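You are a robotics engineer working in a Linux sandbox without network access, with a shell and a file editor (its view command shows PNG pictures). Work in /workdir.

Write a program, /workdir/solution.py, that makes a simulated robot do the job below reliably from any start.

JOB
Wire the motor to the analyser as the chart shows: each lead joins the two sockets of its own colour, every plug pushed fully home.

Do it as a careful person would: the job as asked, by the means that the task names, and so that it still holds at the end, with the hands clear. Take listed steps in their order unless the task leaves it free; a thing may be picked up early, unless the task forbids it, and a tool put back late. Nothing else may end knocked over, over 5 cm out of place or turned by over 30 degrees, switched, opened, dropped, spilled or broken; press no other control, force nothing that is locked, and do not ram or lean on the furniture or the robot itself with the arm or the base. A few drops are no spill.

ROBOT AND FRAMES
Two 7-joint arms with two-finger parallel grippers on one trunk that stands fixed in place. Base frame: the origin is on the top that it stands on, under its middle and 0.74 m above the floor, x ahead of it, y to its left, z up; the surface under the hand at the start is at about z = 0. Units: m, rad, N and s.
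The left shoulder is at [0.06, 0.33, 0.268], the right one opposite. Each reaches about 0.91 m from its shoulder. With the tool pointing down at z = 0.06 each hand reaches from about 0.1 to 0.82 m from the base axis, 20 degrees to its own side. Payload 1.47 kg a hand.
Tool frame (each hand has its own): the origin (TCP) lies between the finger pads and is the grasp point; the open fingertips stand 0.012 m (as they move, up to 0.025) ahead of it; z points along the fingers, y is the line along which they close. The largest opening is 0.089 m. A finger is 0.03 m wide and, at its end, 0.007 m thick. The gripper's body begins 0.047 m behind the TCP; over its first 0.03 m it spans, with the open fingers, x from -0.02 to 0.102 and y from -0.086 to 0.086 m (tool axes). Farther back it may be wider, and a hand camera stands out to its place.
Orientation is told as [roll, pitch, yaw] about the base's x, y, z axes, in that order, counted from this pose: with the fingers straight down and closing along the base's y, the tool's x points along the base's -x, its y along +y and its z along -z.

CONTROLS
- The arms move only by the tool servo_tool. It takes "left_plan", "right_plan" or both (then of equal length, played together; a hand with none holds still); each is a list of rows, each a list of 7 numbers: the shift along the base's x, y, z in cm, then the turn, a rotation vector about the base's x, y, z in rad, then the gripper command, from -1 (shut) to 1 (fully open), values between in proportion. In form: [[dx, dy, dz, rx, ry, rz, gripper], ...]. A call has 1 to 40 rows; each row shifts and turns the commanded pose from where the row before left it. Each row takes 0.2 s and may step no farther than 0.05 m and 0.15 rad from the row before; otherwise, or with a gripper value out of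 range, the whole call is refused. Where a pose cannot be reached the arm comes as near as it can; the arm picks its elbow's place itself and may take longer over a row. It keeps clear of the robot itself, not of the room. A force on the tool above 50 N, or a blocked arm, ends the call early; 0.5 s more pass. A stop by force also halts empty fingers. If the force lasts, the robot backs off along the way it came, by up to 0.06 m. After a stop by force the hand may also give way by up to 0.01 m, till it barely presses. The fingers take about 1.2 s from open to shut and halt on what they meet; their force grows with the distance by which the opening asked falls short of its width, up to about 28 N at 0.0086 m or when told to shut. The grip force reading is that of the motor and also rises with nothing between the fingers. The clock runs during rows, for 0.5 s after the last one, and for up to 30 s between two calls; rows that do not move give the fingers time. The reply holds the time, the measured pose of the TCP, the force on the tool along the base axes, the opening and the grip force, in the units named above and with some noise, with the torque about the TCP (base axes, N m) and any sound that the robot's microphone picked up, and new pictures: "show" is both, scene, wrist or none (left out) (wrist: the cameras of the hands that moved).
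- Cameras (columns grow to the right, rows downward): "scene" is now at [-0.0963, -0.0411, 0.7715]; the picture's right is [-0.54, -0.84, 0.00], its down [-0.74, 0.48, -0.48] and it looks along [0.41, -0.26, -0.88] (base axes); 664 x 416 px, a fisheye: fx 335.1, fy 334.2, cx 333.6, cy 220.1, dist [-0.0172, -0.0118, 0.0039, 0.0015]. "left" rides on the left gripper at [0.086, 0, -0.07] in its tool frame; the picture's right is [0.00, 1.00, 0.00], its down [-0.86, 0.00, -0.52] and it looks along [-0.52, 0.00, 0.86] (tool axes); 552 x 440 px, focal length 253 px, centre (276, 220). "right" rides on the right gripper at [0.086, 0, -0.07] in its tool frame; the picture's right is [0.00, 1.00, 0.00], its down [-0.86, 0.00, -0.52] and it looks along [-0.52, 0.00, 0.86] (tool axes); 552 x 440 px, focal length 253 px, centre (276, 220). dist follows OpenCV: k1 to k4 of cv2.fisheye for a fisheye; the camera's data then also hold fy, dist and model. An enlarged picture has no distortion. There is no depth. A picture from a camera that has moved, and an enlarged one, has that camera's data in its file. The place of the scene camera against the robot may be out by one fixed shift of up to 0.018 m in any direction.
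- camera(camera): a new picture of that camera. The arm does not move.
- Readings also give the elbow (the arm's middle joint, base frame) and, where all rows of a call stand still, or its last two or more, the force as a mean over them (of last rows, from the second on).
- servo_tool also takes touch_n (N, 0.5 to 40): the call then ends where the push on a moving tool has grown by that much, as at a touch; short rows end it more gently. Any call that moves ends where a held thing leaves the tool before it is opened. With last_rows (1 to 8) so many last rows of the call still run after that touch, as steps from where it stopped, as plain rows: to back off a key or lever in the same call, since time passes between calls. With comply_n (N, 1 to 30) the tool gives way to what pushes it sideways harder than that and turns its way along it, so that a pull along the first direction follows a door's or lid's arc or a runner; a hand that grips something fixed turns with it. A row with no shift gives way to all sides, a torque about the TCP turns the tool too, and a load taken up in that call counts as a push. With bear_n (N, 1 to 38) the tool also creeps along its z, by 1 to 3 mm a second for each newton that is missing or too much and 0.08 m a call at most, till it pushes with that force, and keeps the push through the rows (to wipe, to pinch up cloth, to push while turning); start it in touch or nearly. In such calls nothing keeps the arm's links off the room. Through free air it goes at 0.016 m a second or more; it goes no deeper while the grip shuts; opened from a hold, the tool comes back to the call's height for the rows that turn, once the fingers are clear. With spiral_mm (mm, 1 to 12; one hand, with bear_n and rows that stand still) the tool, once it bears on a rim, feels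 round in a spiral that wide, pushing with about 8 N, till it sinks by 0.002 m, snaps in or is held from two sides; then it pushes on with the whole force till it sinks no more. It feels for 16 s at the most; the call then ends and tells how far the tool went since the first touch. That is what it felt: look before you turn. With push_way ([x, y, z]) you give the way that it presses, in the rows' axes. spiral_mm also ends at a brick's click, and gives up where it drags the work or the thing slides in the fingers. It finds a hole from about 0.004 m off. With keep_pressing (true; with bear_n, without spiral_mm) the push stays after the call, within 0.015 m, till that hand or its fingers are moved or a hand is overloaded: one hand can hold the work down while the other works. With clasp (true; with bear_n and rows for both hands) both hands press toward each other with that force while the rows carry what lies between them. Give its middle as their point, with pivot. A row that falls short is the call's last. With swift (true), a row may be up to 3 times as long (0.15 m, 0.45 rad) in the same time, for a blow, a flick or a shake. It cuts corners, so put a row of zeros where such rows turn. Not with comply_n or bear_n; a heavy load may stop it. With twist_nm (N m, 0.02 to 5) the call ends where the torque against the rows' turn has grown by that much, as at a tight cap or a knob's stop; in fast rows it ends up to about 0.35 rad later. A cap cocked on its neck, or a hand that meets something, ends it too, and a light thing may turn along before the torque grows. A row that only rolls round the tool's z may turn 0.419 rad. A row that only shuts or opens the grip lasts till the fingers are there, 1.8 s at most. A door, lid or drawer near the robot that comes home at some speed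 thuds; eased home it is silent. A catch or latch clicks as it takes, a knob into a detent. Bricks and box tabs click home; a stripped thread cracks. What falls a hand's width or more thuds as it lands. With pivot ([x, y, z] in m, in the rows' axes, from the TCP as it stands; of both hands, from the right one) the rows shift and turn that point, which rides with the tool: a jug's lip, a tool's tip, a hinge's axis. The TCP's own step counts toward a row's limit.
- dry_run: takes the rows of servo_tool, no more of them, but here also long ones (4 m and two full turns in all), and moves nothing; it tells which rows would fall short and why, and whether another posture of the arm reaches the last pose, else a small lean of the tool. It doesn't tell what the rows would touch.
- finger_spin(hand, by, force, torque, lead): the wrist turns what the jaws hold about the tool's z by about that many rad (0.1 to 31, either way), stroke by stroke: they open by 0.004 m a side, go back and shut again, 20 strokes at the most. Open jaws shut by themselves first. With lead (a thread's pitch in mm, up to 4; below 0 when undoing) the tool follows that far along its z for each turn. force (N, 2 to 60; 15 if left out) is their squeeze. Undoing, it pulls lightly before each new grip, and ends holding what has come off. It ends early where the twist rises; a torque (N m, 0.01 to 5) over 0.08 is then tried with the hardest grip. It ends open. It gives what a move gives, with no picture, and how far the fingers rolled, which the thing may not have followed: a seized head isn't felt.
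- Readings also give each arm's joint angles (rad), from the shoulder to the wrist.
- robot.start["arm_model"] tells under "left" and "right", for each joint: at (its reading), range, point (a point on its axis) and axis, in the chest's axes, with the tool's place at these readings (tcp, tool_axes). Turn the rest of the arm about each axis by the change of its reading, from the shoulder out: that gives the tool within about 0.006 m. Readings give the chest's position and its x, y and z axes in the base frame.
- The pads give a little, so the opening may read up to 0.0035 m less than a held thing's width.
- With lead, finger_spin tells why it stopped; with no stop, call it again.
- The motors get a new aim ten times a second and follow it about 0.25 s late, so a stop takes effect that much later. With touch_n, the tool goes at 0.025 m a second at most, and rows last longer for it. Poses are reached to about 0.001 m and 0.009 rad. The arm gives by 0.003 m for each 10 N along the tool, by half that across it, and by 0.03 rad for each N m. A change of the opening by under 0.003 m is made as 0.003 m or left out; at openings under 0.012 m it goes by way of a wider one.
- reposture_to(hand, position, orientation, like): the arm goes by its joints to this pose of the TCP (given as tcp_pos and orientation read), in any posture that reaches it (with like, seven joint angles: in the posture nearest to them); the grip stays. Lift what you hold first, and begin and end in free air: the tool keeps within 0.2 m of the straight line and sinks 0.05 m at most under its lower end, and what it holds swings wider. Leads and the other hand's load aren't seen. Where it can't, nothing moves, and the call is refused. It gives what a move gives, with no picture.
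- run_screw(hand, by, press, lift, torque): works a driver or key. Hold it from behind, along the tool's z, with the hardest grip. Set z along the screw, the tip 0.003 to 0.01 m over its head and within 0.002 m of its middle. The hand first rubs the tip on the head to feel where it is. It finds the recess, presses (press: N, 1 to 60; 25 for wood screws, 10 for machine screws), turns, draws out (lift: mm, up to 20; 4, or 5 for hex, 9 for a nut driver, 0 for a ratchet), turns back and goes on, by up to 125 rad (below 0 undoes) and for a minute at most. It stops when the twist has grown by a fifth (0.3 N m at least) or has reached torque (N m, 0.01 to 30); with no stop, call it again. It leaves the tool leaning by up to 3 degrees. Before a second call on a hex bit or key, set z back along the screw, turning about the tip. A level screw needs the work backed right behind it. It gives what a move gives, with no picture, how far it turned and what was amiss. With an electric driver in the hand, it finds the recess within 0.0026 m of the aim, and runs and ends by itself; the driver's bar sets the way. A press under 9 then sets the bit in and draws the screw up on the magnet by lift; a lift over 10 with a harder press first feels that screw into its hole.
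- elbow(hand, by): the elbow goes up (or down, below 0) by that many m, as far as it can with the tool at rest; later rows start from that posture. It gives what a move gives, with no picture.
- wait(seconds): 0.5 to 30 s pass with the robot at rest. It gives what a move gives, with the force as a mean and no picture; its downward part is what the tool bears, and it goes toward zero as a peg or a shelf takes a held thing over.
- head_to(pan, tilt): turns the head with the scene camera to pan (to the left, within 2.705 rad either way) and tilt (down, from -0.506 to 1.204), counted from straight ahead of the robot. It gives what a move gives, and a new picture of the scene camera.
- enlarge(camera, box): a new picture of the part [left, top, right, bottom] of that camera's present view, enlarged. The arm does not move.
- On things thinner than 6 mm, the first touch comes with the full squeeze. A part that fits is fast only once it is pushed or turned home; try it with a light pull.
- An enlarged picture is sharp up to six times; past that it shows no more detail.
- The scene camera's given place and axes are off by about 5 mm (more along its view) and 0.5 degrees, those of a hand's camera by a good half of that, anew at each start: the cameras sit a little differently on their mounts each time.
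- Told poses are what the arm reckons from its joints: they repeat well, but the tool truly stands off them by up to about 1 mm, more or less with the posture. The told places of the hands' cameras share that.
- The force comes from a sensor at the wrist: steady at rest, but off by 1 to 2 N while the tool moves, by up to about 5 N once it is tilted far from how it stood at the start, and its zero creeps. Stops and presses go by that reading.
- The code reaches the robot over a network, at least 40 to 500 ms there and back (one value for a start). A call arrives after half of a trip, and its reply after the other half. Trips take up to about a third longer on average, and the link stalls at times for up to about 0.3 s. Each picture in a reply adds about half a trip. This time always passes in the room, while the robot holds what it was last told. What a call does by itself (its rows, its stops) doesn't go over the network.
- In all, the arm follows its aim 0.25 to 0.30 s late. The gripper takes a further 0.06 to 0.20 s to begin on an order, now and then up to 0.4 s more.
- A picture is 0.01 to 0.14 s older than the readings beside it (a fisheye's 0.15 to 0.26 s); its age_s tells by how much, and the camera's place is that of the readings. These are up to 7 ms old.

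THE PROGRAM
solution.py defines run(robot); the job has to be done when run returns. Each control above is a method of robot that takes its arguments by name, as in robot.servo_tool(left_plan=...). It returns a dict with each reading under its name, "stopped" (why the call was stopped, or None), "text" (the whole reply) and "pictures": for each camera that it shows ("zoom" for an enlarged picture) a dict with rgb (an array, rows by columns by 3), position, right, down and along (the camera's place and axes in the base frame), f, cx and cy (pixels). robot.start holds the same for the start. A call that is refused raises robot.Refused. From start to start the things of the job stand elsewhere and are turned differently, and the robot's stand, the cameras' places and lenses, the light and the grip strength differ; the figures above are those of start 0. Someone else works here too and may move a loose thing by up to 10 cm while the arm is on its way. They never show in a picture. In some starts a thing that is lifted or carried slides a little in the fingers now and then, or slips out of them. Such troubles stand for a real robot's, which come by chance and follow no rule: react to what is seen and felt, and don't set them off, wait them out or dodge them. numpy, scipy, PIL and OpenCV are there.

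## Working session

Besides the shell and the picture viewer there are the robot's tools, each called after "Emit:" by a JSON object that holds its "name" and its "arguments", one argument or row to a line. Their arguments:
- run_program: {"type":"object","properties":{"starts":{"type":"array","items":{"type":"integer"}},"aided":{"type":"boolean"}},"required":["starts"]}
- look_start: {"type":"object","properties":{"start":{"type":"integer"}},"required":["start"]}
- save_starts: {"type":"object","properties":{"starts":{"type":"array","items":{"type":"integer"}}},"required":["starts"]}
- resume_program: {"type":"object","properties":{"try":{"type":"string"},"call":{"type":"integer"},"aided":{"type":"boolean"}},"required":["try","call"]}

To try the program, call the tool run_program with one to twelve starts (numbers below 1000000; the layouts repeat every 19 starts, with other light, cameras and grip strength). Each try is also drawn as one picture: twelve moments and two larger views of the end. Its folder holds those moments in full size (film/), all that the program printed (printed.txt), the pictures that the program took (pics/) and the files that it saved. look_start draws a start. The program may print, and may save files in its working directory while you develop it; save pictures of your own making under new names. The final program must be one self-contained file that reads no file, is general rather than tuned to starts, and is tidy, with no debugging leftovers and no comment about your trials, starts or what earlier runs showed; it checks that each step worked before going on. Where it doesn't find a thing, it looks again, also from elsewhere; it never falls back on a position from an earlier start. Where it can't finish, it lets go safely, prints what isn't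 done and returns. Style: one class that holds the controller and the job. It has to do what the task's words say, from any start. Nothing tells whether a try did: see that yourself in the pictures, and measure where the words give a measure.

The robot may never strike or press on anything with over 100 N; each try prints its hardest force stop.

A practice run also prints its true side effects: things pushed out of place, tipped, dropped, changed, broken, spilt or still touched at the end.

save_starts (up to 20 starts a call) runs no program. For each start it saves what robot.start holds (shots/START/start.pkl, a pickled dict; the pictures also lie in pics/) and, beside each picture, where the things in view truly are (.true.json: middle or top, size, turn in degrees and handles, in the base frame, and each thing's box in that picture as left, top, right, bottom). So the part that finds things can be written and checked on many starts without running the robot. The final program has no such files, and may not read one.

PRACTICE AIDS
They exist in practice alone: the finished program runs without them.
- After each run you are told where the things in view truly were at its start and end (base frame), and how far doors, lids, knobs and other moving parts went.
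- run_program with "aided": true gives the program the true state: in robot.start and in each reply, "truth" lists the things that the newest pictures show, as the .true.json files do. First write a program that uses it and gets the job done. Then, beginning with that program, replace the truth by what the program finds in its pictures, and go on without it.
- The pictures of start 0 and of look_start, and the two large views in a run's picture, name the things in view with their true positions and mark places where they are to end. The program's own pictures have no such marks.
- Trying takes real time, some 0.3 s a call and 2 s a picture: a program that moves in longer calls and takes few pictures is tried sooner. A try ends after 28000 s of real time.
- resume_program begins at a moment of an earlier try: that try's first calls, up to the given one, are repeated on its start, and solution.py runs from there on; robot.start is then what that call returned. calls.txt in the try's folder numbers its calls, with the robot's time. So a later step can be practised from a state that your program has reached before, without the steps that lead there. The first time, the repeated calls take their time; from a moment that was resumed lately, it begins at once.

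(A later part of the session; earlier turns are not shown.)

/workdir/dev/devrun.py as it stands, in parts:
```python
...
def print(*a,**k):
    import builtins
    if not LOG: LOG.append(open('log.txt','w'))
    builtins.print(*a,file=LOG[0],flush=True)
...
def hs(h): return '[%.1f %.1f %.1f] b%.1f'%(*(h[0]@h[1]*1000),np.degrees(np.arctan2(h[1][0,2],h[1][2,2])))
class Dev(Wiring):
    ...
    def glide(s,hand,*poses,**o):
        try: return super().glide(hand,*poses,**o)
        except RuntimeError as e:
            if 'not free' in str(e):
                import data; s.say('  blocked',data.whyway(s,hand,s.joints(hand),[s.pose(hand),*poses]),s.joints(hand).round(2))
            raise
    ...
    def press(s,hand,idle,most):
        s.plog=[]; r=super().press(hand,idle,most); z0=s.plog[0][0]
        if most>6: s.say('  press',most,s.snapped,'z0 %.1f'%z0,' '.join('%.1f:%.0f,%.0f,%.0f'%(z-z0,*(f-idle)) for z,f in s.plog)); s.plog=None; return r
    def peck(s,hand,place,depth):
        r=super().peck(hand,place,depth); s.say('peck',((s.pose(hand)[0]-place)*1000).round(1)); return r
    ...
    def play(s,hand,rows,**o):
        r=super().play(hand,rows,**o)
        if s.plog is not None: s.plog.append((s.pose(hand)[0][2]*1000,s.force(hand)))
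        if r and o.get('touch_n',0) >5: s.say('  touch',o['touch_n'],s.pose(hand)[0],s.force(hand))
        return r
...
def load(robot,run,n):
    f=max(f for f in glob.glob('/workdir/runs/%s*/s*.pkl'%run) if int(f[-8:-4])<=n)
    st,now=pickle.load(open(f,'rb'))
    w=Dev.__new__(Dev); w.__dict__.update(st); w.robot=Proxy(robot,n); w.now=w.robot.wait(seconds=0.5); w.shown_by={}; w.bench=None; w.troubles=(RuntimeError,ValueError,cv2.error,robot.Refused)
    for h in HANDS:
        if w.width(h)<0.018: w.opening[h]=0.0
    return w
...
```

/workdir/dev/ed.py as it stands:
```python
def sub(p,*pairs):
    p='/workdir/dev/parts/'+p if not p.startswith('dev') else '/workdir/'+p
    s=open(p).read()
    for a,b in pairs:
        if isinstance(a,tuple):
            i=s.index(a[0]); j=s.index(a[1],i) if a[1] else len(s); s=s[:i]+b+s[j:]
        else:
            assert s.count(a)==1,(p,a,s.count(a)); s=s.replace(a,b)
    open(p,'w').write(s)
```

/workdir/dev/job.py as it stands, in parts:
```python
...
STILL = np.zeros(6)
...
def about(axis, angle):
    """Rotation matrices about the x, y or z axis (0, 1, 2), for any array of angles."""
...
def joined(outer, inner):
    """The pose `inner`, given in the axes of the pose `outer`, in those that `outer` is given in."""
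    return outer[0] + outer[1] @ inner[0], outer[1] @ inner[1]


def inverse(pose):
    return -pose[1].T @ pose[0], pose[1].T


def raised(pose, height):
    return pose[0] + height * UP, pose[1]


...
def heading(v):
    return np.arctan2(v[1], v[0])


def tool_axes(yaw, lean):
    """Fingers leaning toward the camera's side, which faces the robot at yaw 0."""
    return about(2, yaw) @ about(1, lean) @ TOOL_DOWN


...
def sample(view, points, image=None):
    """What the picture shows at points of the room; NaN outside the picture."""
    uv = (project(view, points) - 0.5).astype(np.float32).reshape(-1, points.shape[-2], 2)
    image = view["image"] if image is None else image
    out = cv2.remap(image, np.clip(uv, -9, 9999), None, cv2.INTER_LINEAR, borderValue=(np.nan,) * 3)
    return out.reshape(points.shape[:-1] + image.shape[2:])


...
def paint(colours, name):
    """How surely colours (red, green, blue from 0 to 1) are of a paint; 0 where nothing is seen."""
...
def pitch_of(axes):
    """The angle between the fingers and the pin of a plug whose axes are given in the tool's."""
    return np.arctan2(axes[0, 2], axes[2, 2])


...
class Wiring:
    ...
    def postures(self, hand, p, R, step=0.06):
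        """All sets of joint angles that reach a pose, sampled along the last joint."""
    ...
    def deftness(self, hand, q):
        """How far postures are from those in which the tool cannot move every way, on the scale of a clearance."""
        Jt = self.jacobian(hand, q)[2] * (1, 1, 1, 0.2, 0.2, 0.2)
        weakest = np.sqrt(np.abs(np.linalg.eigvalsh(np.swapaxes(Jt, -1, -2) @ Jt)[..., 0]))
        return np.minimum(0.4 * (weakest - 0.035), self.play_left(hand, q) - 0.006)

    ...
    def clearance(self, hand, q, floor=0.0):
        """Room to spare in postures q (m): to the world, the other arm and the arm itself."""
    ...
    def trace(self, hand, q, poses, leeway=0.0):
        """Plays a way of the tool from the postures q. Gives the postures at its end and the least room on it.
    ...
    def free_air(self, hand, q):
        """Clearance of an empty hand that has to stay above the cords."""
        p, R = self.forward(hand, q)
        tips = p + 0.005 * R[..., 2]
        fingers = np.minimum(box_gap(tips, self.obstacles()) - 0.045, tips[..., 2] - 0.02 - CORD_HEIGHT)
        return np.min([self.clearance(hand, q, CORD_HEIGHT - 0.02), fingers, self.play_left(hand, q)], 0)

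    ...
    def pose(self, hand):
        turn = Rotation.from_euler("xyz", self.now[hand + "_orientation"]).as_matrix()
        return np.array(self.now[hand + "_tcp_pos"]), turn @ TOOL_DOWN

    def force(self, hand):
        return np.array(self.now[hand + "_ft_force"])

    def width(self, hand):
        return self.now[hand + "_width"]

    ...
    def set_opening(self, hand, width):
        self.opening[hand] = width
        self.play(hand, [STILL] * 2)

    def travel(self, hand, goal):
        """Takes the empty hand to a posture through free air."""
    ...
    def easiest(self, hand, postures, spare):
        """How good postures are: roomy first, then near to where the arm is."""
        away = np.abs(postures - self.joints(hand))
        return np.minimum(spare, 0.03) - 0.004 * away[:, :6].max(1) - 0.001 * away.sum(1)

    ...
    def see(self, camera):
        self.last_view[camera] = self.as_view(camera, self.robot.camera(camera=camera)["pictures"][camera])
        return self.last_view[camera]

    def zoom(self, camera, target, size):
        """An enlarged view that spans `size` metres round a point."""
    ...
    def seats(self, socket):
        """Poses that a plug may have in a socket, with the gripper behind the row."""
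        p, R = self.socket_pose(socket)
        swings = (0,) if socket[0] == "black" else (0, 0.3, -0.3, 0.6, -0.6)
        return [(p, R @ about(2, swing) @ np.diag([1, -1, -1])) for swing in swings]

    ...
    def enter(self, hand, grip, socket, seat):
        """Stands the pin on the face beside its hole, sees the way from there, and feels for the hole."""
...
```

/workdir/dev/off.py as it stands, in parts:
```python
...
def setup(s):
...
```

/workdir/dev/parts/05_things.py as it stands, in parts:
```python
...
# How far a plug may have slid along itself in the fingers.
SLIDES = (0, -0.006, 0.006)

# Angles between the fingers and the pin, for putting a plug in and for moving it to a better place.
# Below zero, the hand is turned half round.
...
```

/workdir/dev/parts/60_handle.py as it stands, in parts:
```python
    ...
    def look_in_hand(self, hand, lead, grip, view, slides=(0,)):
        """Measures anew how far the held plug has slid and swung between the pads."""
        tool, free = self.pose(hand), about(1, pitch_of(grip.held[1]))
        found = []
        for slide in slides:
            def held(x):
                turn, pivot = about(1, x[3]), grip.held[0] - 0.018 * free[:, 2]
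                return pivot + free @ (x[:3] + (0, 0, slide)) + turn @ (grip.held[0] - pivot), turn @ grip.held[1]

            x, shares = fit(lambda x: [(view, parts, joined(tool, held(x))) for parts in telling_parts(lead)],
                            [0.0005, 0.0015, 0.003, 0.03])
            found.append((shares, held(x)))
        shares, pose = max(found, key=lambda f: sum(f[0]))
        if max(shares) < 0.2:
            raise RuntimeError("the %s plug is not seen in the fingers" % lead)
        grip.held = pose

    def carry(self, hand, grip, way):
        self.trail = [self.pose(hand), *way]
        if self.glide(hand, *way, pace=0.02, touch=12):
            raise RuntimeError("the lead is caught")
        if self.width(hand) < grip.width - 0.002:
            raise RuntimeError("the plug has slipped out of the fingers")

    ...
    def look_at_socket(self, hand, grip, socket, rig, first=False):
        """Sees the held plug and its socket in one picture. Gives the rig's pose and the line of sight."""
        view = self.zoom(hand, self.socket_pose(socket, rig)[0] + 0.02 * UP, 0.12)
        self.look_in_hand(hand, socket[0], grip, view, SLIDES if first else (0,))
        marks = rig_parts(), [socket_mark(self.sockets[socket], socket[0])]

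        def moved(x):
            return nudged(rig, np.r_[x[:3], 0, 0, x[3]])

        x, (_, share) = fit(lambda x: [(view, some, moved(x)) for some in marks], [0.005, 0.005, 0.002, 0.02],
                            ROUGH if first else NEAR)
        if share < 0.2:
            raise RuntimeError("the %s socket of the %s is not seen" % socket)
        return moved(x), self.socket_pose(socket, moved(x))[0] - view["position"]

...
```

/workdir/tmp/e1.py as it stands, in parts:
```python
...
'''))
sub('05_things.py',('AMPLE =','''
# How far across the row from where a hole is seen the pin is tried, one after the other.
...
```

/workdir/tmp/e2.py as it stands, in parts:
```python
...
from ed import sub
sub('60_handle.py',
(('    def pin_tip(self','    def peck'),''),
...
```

View /workdir/tmp/m.png

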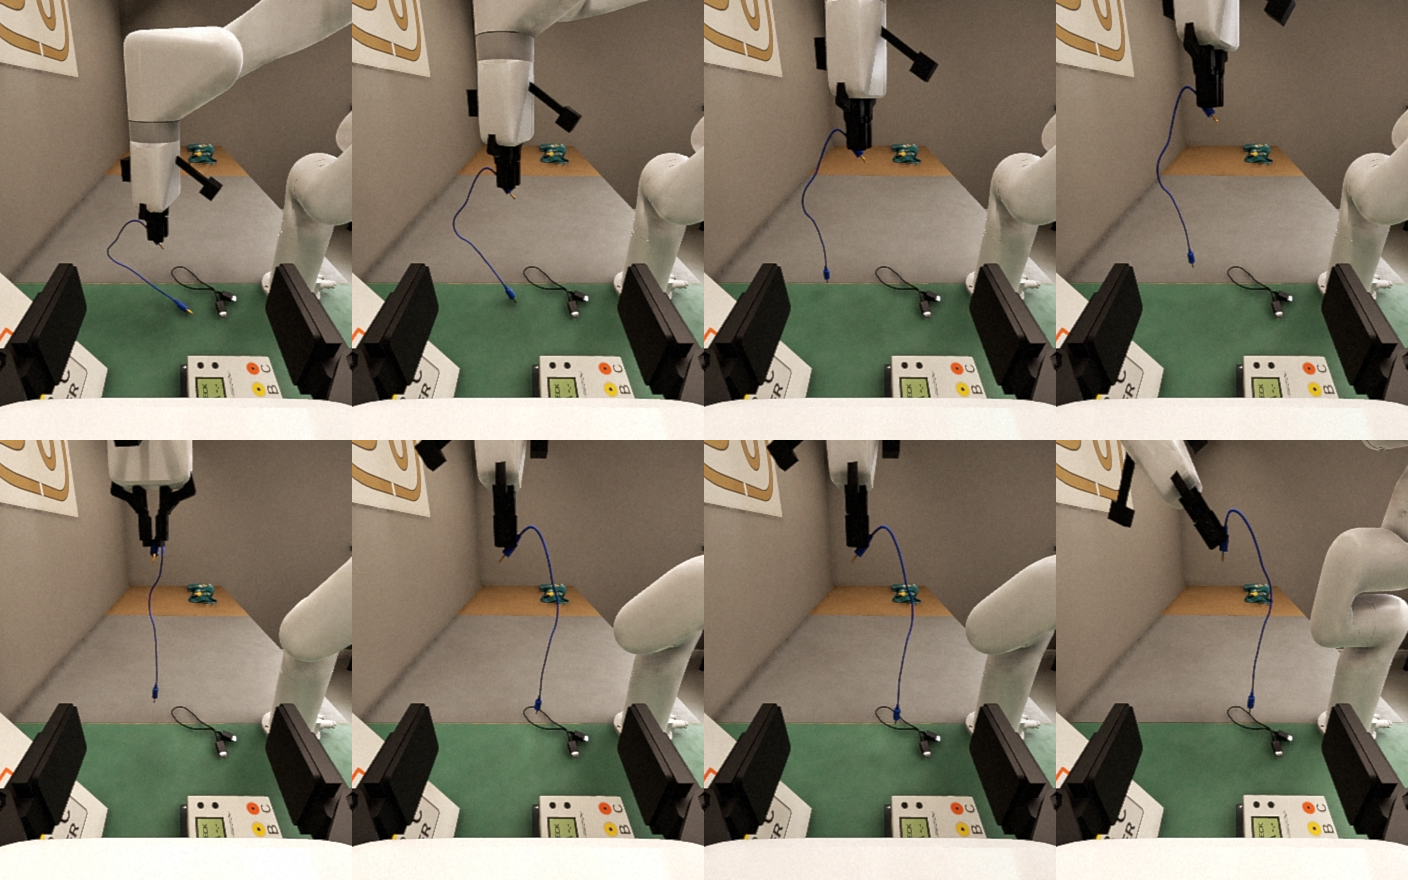

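```bash
cd /workdir; cat > solution.py <<'EOF'
import sys; sys.path.insert(0,'/workdir/dev')
from devrun import *
def run(robot):
    w=load(robot,'026_start39',91); h='right'; so=('black','analyser')
    def T(): 
        w.see('scene'); return [(x['name'][:6],x['centre'],x['yaw'],x['tilt']) for x in w.robot.truth if ('sensor' in x['name'] and 'plug' in x['name']) or 'rig' in x['name']]
    seat=w.seats(so)[0]; w.set_opening(h,0.0); held=joined(inverse(w.pose(h)),seat)
    held=(held[0]*(1,0,1),about(1,pitch_of(held[1]))); print(hs(held),w.width(h),T())
    grip=SimpleNamespace(held=held,width=w.width(h),roll=0); f0=w.force(h); z0=w.pose(h)[0][2]
    for k in range(12):
        w.play(h,[np.r_[0,0,0.0015,0,0,0],STILL,STILL]); print(k,round((w.pose(h)[0][2]-z0)*1000,1),w.force(h)-f0)
    print(T())
    p,R=w.pose(h); w.glide(h,raised((p,R),0.1),(np.array([0.33,-0.22,0.45]),tool_axes(np.pi,0)))
    for k in range(4):
        X=[]
        for j in range(7):
            w.zoom(h,w.pose(h)[0]+(-0.06,0,-0.31),0.1); X.append(min((x for x in w.robot.truth if x['name']=='sensor plug'),key=lambda x:x['centre'][2])['centre'])
        w.now=w.robot.wait(seconds=4); print('t',w.now['t'],np.mean(X,0),np.ptp(X,axis=0))
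    print(T())
    seat=(seat[0],about(2,np.pi)@seat[1]); end=joined(seat,inverse(held)); top=raised(end,0.13)
    Q=w.postures(h,*top); Q=Q[w.trace(h,Q,[top,end])[1]>0.003]; print(len(Q))
    w.travel(h,Q[w.easiest(h,Q,w.free_air(h,Q)).argmax()]); w.glide(h,raised(end,0.04))
    idle=w.enter(h,grip,so,seat); w.press(h,idle,26); print(w.snapped,T())
EOF
```

```text
(no output)
```

Emit:
{"name": "resume_program", "arguments": {
  "try": "026_start39",
  "call": 91,
  "aided": true
}}

```text
start 39: the program crashed; ended at 256 s after 69 calls; force stops 0; side effects: sensor lead is still touched; picture: runs/028_start39/film.png
truly, at the start (base frame, m): blue phase lead middle [0.3, -0.241, 0.003]; blue phase plug middle [0.193, -0.224, 0.006], turned 92.0 degrees; blue phase plug middle [0.195, -0.266, 0.006], turned 92.0 degrees; yellow phase lead middle [0.217, 0.189, 0.008]; yellow phase plug middle [0.109, 0.165, 0.006], turned 123.0 degrees; yellow phase plug middle [0.132, 0.13, 0.006], turned 123.0 degrees; orange phase lead middle [0.308, 0.182, 0.003]; orange phase plug middle [0.206, 0.218, 0.006], turned 82.0 degrees; orange phase plug middle [0.2, 0.177, 0.006], turned 82.0 degrees; sensor lead middle [0.301, -0.387, 0.003]; sensor plug middle [0.204, -0.344, 0.006], turned 77.0 degrees; sensor plug middle [0.195, -0.385, 0.006], turned 77.0 degrees; wiring chart middle [0.56, -0.043, 0.133], turned -92.0 degrees; motor test rig middle [0.341, -0.043, 0.027], turned -89.0 degrees
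truly, at the end (base frame, m): blue phase lead middle [0.3, -0.24, 0.003]; blue phase plug middle [0.193, -0.224, 0.006], turned 92.0 degrees; blue phase plug middle [0.195, -0.266, 0.006], turned 93.0 degrees; yellow phase lead middle [0.217, 0.189, 0.008]; yellow phase plug middle [0.109, 0.165, 0.006], turned 123.0 degrees; yellow phase plug middle [0.132, 0.13, 0.006], turned 123.0 degrees; orange phase lead middle [0.308, 0.182, 0.003]; orange phase plug middle [0.206, 0.218, 0.006], turned 82.0 degrees; orange phase plug middle [0.2, 0.177, 0.006], turned 82.0 degrees; sensor lead middle [0.37, -0.069, 0.044]; sensor plug middle [0.295, -0.075, 0.065], turned 90.0 degrees; motor test rig middle [0.341, -0.043, 0.027], turned -89.0 degrees; wiring chart middle [0.56, -0.043, 0.133], turned -92.0 degrees
Traceback (most recent call last):
  File "solution.py", line 23, in run
    idle=w.enter(h,grip,so,seat); w.press(h,idle,26); print(w.snapped,T())
  File "/workdir/dev/job.py", line 1378, in enter
    rig, sight = self.look_at_socket(hand, grip, socket, rig)
                 ~~~~~~~~~~~~~~~~~~~^^^^^^^^^^^^^^^^^^^^^^^^^
  File "/workdir/dev/devrun.py", line 74, in look_at_socket
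    r=super().look_at_socket(hand,grip,socket,rig,**a); P=joined(s.pose(hand),grip.held); tip=P[0]+PIN[socket[0]]*P[1][:,2]
  File "/workdir/dev/job.py", line 1342, in look_at_socket
    raise RuntimeError("the %s socket of the %s is not seen" % socket)
RuntimeError: the black socket of the analyser is not seen
```

```bash
cd /workdir; cat runs/028*/log.txt | cut -c1-200
```

```text
[-12.1 0.0 32.1] b35.5 0.0173 [('sensor', [0.305, -0.076, 0.057], -89.0, 2), ('sensor', [0.222, -0.277, 0.011], 131.0, 74), ('motor ', [0.341, -0.043, 0.027], -89.0, 0)]
0 0.0 [ 0.9 -1.1 -3.7]
1 0.8 [ 2.  -1.9 -8.6]
2 2.0 [ 2.1 -2.4 -8.2]
   #98 ['heard: pop']
3 7.5 [ 0.3 -2.2  2.4]
4 7.7 [-0.1 -1.4  1.6]
5 8.8 [ 0.  -2.8 -0.1]
6 9.8 [-0.1 -2.6 -0.5]
7 11.7 [ 0.  -2.6 -0.3]
8 13.6 [-0.1 -2.6 -0.2]
9 14.4 [ 0.  -2.6 -0.3]
10 16.4 [ 0.1 -2.4  0. ]
11 17.2 [ 0.  -2.4 -0.2]
[('sensor', [0.305, -0.077, 0.074], -89.0, 1), ('sensor', [0.222, -0.277, 0.011], 131.0, 74), ('motor ', [0.341, -0.043, 0.027], -89.0, 0)]
t 200.1 [ 0.2751 -0.2554  0.14  ] [0.001 0.002 0.   ]
t 208.9 [ 0.275 -0.255  0.14 ] [0. 0. 0.]
t 217.6 [ 0.275 -0.255  0.14 ] [0. 0. 0.]
t 226.2 [ 0.275 -0.255  0.14 ] [0. 0. 0.]
[('sensor', [0.332, -0.221, 0.428], -90.0, 36), ('sensor', [0.275, -0.255, 0.14], 151.0, 3)]
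20
#145 t233 look [-12.4 1.2 25.1] b34.8  err [1.7 0.8 6.7] true yaw180 tilt89 z24.2 way [-49.3  -0.3] blind [-1.5 -1. ] [0.25 0.32 0.55 0.89]
#159 t256 peck [0.5 0.8 5.2]
```

```bash
cd /workdir; cat > tmp/e3.py <<'EOF'
import sys; sys.path.insert(0,'/workdir/dev')
from ed import sub
sub('60_handle.py',
(('            found.append((shares, held(x)))','    def carry'),'''            p, R = joined(tool, held(x))
            body, ahead = paint(sample(view, p + SHOULDER_SPOTS @ R.T), lead).mean(1)
            found.append((sum(shares) + 0.5 * (body - ahead), held(x)))
        score, grip.held = max(found, key=lambda f: f[0])
        return score

'''),
('''        self.look_in_hand(hand, socket[0], grip, view, SLIDES if first else (0,))
''','''        if self.look_in_hand(hand, socket[0], grip, view, SLIDES if first else (0,)) < 0.3 * first - 0.5 * (not first):
            raise RuntimeError("the %s plug is not seen in the fingers" % socket[0])
'''))
sub('05_things.py',('SLIDES = (0, -0.006, 0.006)\n','''SLIDES = (0, -0.006, 0.006)
SHOULDER_SPOTS = np.array([[(0.006, y, z) for y in (-0.003, 0.003)] for z in (-0.003, 0.003)])
'''))
EOF
python3 tmp/e3.py; ./build.sh; sed -i 's/for k in range(4):/for k in range(0):/' solution.py
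```

```text
(no output)
```

Emit:
{"name": "resume_program", "arguments": {
  "try": "026_start39",
  "call": 91,
  "aided": true
}}

```text
start 39: the program crashed; ended at 215 s after 31 calls; force stops 0; side effects: sensor lead is still touched; picture: runs/029_start39/film.png
truly, at the start (base frame, m): blue phase lead middle [0.3, -0.241, 0.003]; blue phase plug middle [0.193, -0.224, 0.006], turned 92.0 degrees; blue phase plug middle [0.195, -0.266, 0.006], turned 92.0 degrees; yellow phase lead middle [0.217, 0.189, 0.008]; yellow phase plug middle [0.109, 0.165, 0.006], turned 123.0 degrees; yellow phase plug middle [0.132, 0.13, 0.006], turned 123.0 degrees; orange phase lead middle [0.308, 0.182, 0.003]; orange phase plug middle [0.206, 0.218, 0.006], turned 82.0 degrees; orange phase plug middle [0.2, 0.177, 0.006], turned 82.0 degrees; sensor lead middle [0.301, -0.387, 0.003]; sensor plug middle [0.204, -0.344, 0.006], turned 77.0 degrees; sensor plug middle [0.195, -0.385, 0.006], turned 77.0 degrees; wiring chart middle [0.56, -0.043, 0.133], turned -92.0 degrees; motor test rig middle [0.341, -0.043, 0.027], turned -89.0 degrees
truly, at the end (base frame, m): blue phase lead middle [0.3, -0.24, 0.003]; blue phase plug middle [0.193, -0.224, 0.006], turned 92.0 degrees; blue phase plug middle [0.195, -0.266, 0.006], turned 93.0 degrees; yellow phase lead middle [0.217, 0.189, 0.008]; yellow phase plug middle [0.109, 0.165, 0.006], turned 123.0 degrees; yellow phase plug middle [0.132, 0.13, 0.006], turned 123.0 degrees; orange phase lead middle [0.308, 0.182, 0.003]; orange phase plug middle [0.206, 0.218, 0.006], turned 82.0 degrees; orange phase plug middle [0.2, 0.177, 0.006], turned 82.0 degrees; sensor lead middle [0.373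, -0.048, 0.052]; sensor plug middle [0.295, -0.075, 0.066], turned 90.0 degrees; sensor plug middle [0.426, -0.166, 0.008], turned -169.0 degrees; motor test rig middle [0.341, -0.043, 0.027], turned -89.0 degrees; wiring chart middle [0.56, -0.043, 0.133], turned -92.0 degrees
Traceback (most recent call last):
  File "solution.py", line 23, in run
    idle=w.enter(h,grip,so,seat); w.press(h,idle,26); print(w.snapped,T())
  File "/workdir/dev/job.py", line 1380, in enter
    rig, sight = self.look_at_socket(hand, grip, socket, rig)
                 ~~~~~~~~~~~~~~~~~~~^^^^^^^^^^^^^^^^^^^^^^^^^
  File "/workdir/dev/devrun.py", line 74, in look_at_socket
    r=super().look_at_socket(hand,grip,socket,rig,**a); P=joined(s.pose(hand),grip.held); tip=P[0]+PIN[socket[0]]*P[1][:,2]
  File "/workdir/dev/job.py", line 1344, in look_at_socket
    raise RuntimeError("the %s socket of the %s is not seen" % socket)
RuntimeError: the black socket of the analyser is not seen
```

```bash
cd /workdir; tail -n +16 runs/029*/log.txt | cut -c1-250
```

```text
[('sensor', [0.331, -0.221, 0.428], -90.0, 36), ('sensor', [0.277, -0.261, 0.14], 153.0, 2)]
20
#113 t199 look [-12.4 0.9 31.2] b35.4  err [ 1.   0.9 -0.3] true yaw180 tilt89 z16.2 way [-33.1  -0.8] blind [-0.5 -1.1] [0.16 0.32 0.55 0.9 ]
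#121 t214 peck [ 0.4  0.7 -1.1]
```

```bash
cd /workdir; python3 - <<'EOF'
s=open('solution.py').read()
s=s[:s.index('    idle=w.enter')]+'''    w.snapped=False; w.glide(h,raised(end,0.014))
    for dx,dy in ((0,-1),(1,-1),(-1,-1),(0,0),(0,-2),(2,-1),(-2,-1)):
        idle=w.peck(h,end[0]+(dx/1000,dy/1000,0.009),0.006)
        if w.pose(h)[0][2]<end[0][2]+0.0065: break
    w.press(h,idle,26); print(w.snapped,T()); w.zoom(h,seat[0]+0.02*UP,0.12)
'''
open('solution.py','w').write(s)
EOF
```

```text
(no output)
```

Emit:
{"name": "resume_program", "arguments": {
  "try": "026_start39",
  "call": 91,
  "aided": true
}}

```text
start 39: the program ran to its end; ended at 311 s after 95 calls; force stops 0; side effects: sensor lead is still touched; picture: runs/030_start39/film.png
truly, at the start (base frame, m): blue phase lead middle [0.3, -0.241, 0.003]; blue phase plug middle [0.193, -0.224, 0.006], turned 92.0 degrees; blue phase plug middle [0.195, -0.266, 0.006], turned 92.0 degrees; yellow phase lead middle [0.217, 0.189, 0.008]; yellow phase plug middle [0.109, 0.165, 0.006], turned 123.0 degrees; yellow phase plug middle [0.132, 0.13, 0.006], turned 123.0 degrees; orange phase lead middle [0.308, 0.182, 0.003]; orange phase plug middle [0.206, 0.218, 0.006], turned 82.0 degrees; orange phase plug middle [0.2, 0.177, 0.006], turned 82.0 degrees; sensor lead middle [0.301, -0.387, 0.003]; sensor plug middle [0.204, -0.344, 0.006], turned 77.0 degrees; sensor plug middle [0.195, -0.385, 0.006], turned 77.0 degrees; wiring chart middle [0.56, -0.043, 0.133], turned -92.0 degrees; motor test rig middle [0.341, -0.043, 0.027], turned -89.0 degrees
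truly, at the end (base frame, m): blue phase lead middle [0.3, -0.24, 0.003]; blue phase plug middle [0.193, -0.224, 0.006], turned 92.0 degrees; blue phase plug middle [0.195, -0.266, 0.006], turned 93.0 degrees; yellow phase lead middle [0.217, 0.189, 0.008]; yellow phase plug middle [0.109, 0.165, 0.006], turned 123.0 degrees; yellow phase plug middle [0.132, 0.13, 0.006], turned 123.0 degrees; orange phase lead middle [0.308, 0.182, 0.003]; orange phase plug middle [0.206, 0.218, 0.006], turned 82.0 degrees; orange phase plug middle [0.2, 0.177, 0.006], turned 82.0 degrees; sensor lead middle [0.378, -0.048, 0.049]; sensor plug middle [0.3, -0.076, 0.066], turned 91.0 degrees; sensor plug middle [0.427, -0.167, 0.007], turned -174.0 degrees; motor test rig middle [0.341, -0.043, 0.027], turned -89.0 degrees; wiring chart middle [0.56, -0.043, 0.133], turned -92.0 degrees
```

```bash
cd /workdir; tail -n +16 runs/030*/log.txt | cut -c1-250
```

```text
[('sensor', [0.332, -0.221, 0.429], -90.0, 36), ('sensor', [0.276, -0.264, 0.141], 153.0, 2)]
20
#121 t213 peck [ 0.7 -0.4 -1.5]
#131 t228 peck [-0.5 -0.3 -1.5]
#141 t243 peck [ 0.9  0.1 -1.9]
#147 t253 peck [-0.4 -0.4 -0.3]
#156 t267 peck [ 0.1  0.2 -2.4]
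#164 t280 peck [-1.1 -0.1 -2.2]
#174 t295 peck [-0.5  0.4 -0.2]
#184 t310   press 26 False z0 84.7 0.0:-1,-1,7 0.0:-2,-2,10 0.0:-2,-2,11 -0.1:-1,-2,13 -0.1:-1,-3,16 -0.1:-2,-3,21 -0.1:-3,-4,24 -0.1:-3,-4,25 -0.2:-2,-4,27 -0.2:1,2,5
False [('sensor', [0.3, -0.076, 0.066], 91.0, 0), ('sensor', [0.427, -0.167, 0.007], -174.0, 84), ('motor ', [0.341, -0.043, 0.027], -89.0, 0)]
```

```bash
cd /workdir; sed -i 's/for dx,dy in .*/for dx,dy in ((3,-1),(3,-2),(4,-1.5),(2,-1.5),(5,-1.5),(3,0)):/; s/        if w.pose(h)\[0\]\[2\]<end/        w.press(h,idle,12); print(T()[0]); w.zoom(h,seat[0]+0.02*UP,0.12)\n&/' solution.py
```

```text
(no output)
```

Emit:
{"name": "resume_program", "arguments": {
  "try": "026_start39",
  "call": 91,
  "aided": true
}}

```text
start 39: the program ran to its end; ended at 237 s after 48 calls; force stops 0; side effects: sensor lead is still touched; picture: runs/031_start39/film.png
truly, at the start (base frame, m): blue phase lead middle [0.3, -0.241, 0.003]; blue phase plug middle [0.193, -0.224, 0.006], turned 92.0 degrees; blue phase plug middle [0.195, -0.266, 0.006], turned 92.0 degrees; yellow phase lead middle [0.217, 0.189, 0.008]; yellow phase plug middle [0.109, 0.165, 0.006], turned 123.0 degrees; yellow phase plug middle [0.132, 0.13, 0.006], turned 123.0 degrees; orange phase lead middle [0.308, 0.182, 0.003]; orange phase plug middle [0.206, 0.218, 0.006], turned 82.0 degrees; orange phase plug middle [0.2, 0.177, 0.006], turned 82.0 degrees; sensor lead middle [0.301, -0.387, 0.003]; sensor plug middle [0.204, -0.344, 0.006], turned 77.0 degrees; sensor plug middle [0.195, -0.385, 0.006], turned 77.0 degrees; wiring chart middle [0.56, -0.043, 0.133], turned -92.0 degrees; motor test rig middle [0.341, -0.043, 0.027], turned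 -89.0 degrees
truly, at the end (base frame, m): blue phase lead middle [0.3, -0.24, 0.003]; blue phase plug middle [0.193, -0.224, 0.006], turned 92.0 degrees; blue phase plug middle [0.195, -0.266, 0.006], turned 93.0 degrees; yellow phase lead middle [0.217, 0.189, 0.008]; yellow phase plug middle [0.109, 0.165, 0.006], turned 123.0 degrees; yellow phase plug middle [0.132, 0.13, 0.006], turned 123.0 degrees; orange phase lead middle [0.308, 0.182, 0.003]; orange phase plug middle [0.206, 0.218, 0.006], turned 82.0 degrees; orange phase plug middle [0.2, 0.177, 0.006], turned 82.0 degrees; sensor lead middle [0.383, -0.048, 0.045]; sensor plug middle [0.305, -0.075, 0.058], turned 90.0 degrees; sensor plug middle [0.427, -0.166, 0.007], turned -175.0 degrees; motor test rig middle [0.341, -0.043, 0.027], turned -89.0 degrees; wiring chart middle [0.56, -0.043, 0.133], turned -92.0 degrees
```

```bash
cd /workdir; tail -n +18 runs/031*/log.txt | cut -c1-170
```

```text
#119 t210 peck [-0.3 -0.3 -0.3]
#129 t225   press 12 False z0 84.7 0.0:-1,-1,3 -0.4:-2,-2,5 -0.7:-2,-1,7 -2.2:-4,-1,8 -2.5:-3,-2,10 -3.8:-2,-2,10 -3.9:-2,-2,11 -4.1:-2,-1,12 -4.7:-1,-2,14 -4.4:0,3,1
('sensor', [0.306, -0.075, 0.061], 90.0, 2)
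   #136 ['heard: snap']
#137 t236   press 26 True z0 80.3 0.0:1,1,4 0.0:-2,-1,8 -0.1:-0,-2,10 -0.3:-1,-2,14 -3.5:0,0,8 -3.5:2,4,0
True [('sensor', [0.305, -0.075, 0.058], 90.0, 1), ('sensor', [0.427, -0.166, 0.007], -175.0, 85), ('motor ', [0.341, -0.043, 0.027], -89.0, 0)]
```

```bash
cd /workdir; cat > tmp/t41.py <<'EOF'
import sys; sys.path.insert(0,'/workdir/dev')
from off import *
w=setup(0); print(w.limits['left'].T)
c=PAD_CORNERS@about(1,-0.61).T; HELD=inverse((np.array([-c[:,0].min()-0.013,0,-c[1,2]-0.007]),about(1,-0.61))); print(c,HELD[0],HELD[0]@HELD[1],inverse(HELD)[0])
def tool(p,psi,extra=0): return joined((np.array(p),about(2,psi)@about(1,extra)@np.diag([1,-1,-1])),inverse(HELD))
h='left'
for x in (0.26,0.32):
  for z in (0.22,0.5,0.55,0.6):
    o=[]
    for psi in (0,30,60,90,120,150,180):
        t=tool((x,0.05*(z>0.4),z),np.radians(psi)); Q=w.postures(h,*t)
        m=np.minimum(w.clearance(h,Q),w.deftness(h,Q)) if len(Q) else np.array([-1.]); o.append('%d:%d/%.0f'%(psi,(m>0).sum(),m.max()*1000))
    print(x,z,' '.join(o))
for s in range(19):
    w=setup(s); ch=w.room[-1]; print(s,w.rig[0][:2],round(np.degrees(heading(w.rig[1][:,0]))),'chart foot',(ch[0]-ch[1]@[0.05,0,0.1415])[:2].round(2),end=' | ' if s%3<2 else '\n')
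EOF
python3 tmp/t41.py
```

```text
[[-3.0543 -2.0246 -3.0543 -0.0524 -3.0543 -1.6581 -3.0543]
 [ 3.0543  2.0595  3.0543  3.1591  3.0543  3.1067  3.0543]]
[[-0.021   0.      0.0109]
 [-0.003   0.      0.0235]] [0.0109 0.     0.0296] [-0.008   0.      0.0305] [ 0.008   0.     -0.0305]
0.26 0.22 0:55/31 30:69/28 60:69/29 90:75/28 120:89/27 150:49/23 180:42/16
0.26 0.5 0:57/10 30:66/21 60:25/26 90:45/30 120:55/31 150:54/32 180:38/17
0.26 0.55 0:0/-1000 30:38/12 60:30/20 90:28/30 120:30/32 150:36/27 180:37/17
0.26 0.6 0:0/-1000 30:0/-7 60:63/12 90:40/22 120:43/25 150:56/24 180:37/16
0.32 0.22 0:58/28 30:44/30 60:74/27 90:52/28 120:83/27 150:94/25 180:69/27
0.32 0.5 0:0/-1000 30:47/13 60:33/22 90:34/27 120:56/30 150:53/30 180:51/27
0.32 0.55 0:0/-1000 30:6/1 60:69/15 90:36/21 120:39/30 150:45/30 180:57/25
0.32 0.6 0:0/-1000 30:0/-1000 60:45/7 90:58/18 120:50/24 150:51/23 180:63/17
0 [ 0.375 -0.053] -1 chart foot [ 0.52 -0.05] | 1 [ 0.341 -0.043] 1 chart foot [ 0.46 -0.04] | 2 [ 0.346 -0.025] 9 chart foot [ 0.5  -0.13]
3 [0.25  0.013] -1 chart foot [0.43 0.07] | 4 [ 0.359 -0.044] 17 chart foot [ 0.54 -0.  ] | 5 [0.323 0.036] -4 chart foot [0.48 0.06]
6 [ 0.254 -0.077] -1 chart foot [ 0.46 -0.03] | 7 [0.214 0.002] 12 chart foot [ 0.42 -0.1 ] | 8 [ 0.201 -0.036] 4 chart foot [ 0.38 -0.11]
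9 [ 0.372 -0.007] -1 chart foot [ 0.51 -0.06] | 10 [ 0.335 -0.047] -1 chart foot [0.52 0.06] | 11 [ 0.208 -0.027] -12 chart foot [ 0.4  -0.06]
12 [ 0.363 -0.051] -5 chart foot [ 0.55 -0.03] | 13 [ 0.39 -0.04] 7 chart foot [ 0.55 -0.  ] | 14 [ 0.28  -0.044] -9 chart foot [0.47 0.02]
15 [ 0.279 -0.041] -10 chart foot [ 0.41 -0.  ] | 16 [0.27  0.008] -16 chart foot [0.44 0.06] | 17 [ 0.364 -0.037] 15 chart foot [ 0.55 -0.08]
18 [0.278 0.03 ] -7 chart foot [0.47 0.12] | 
```

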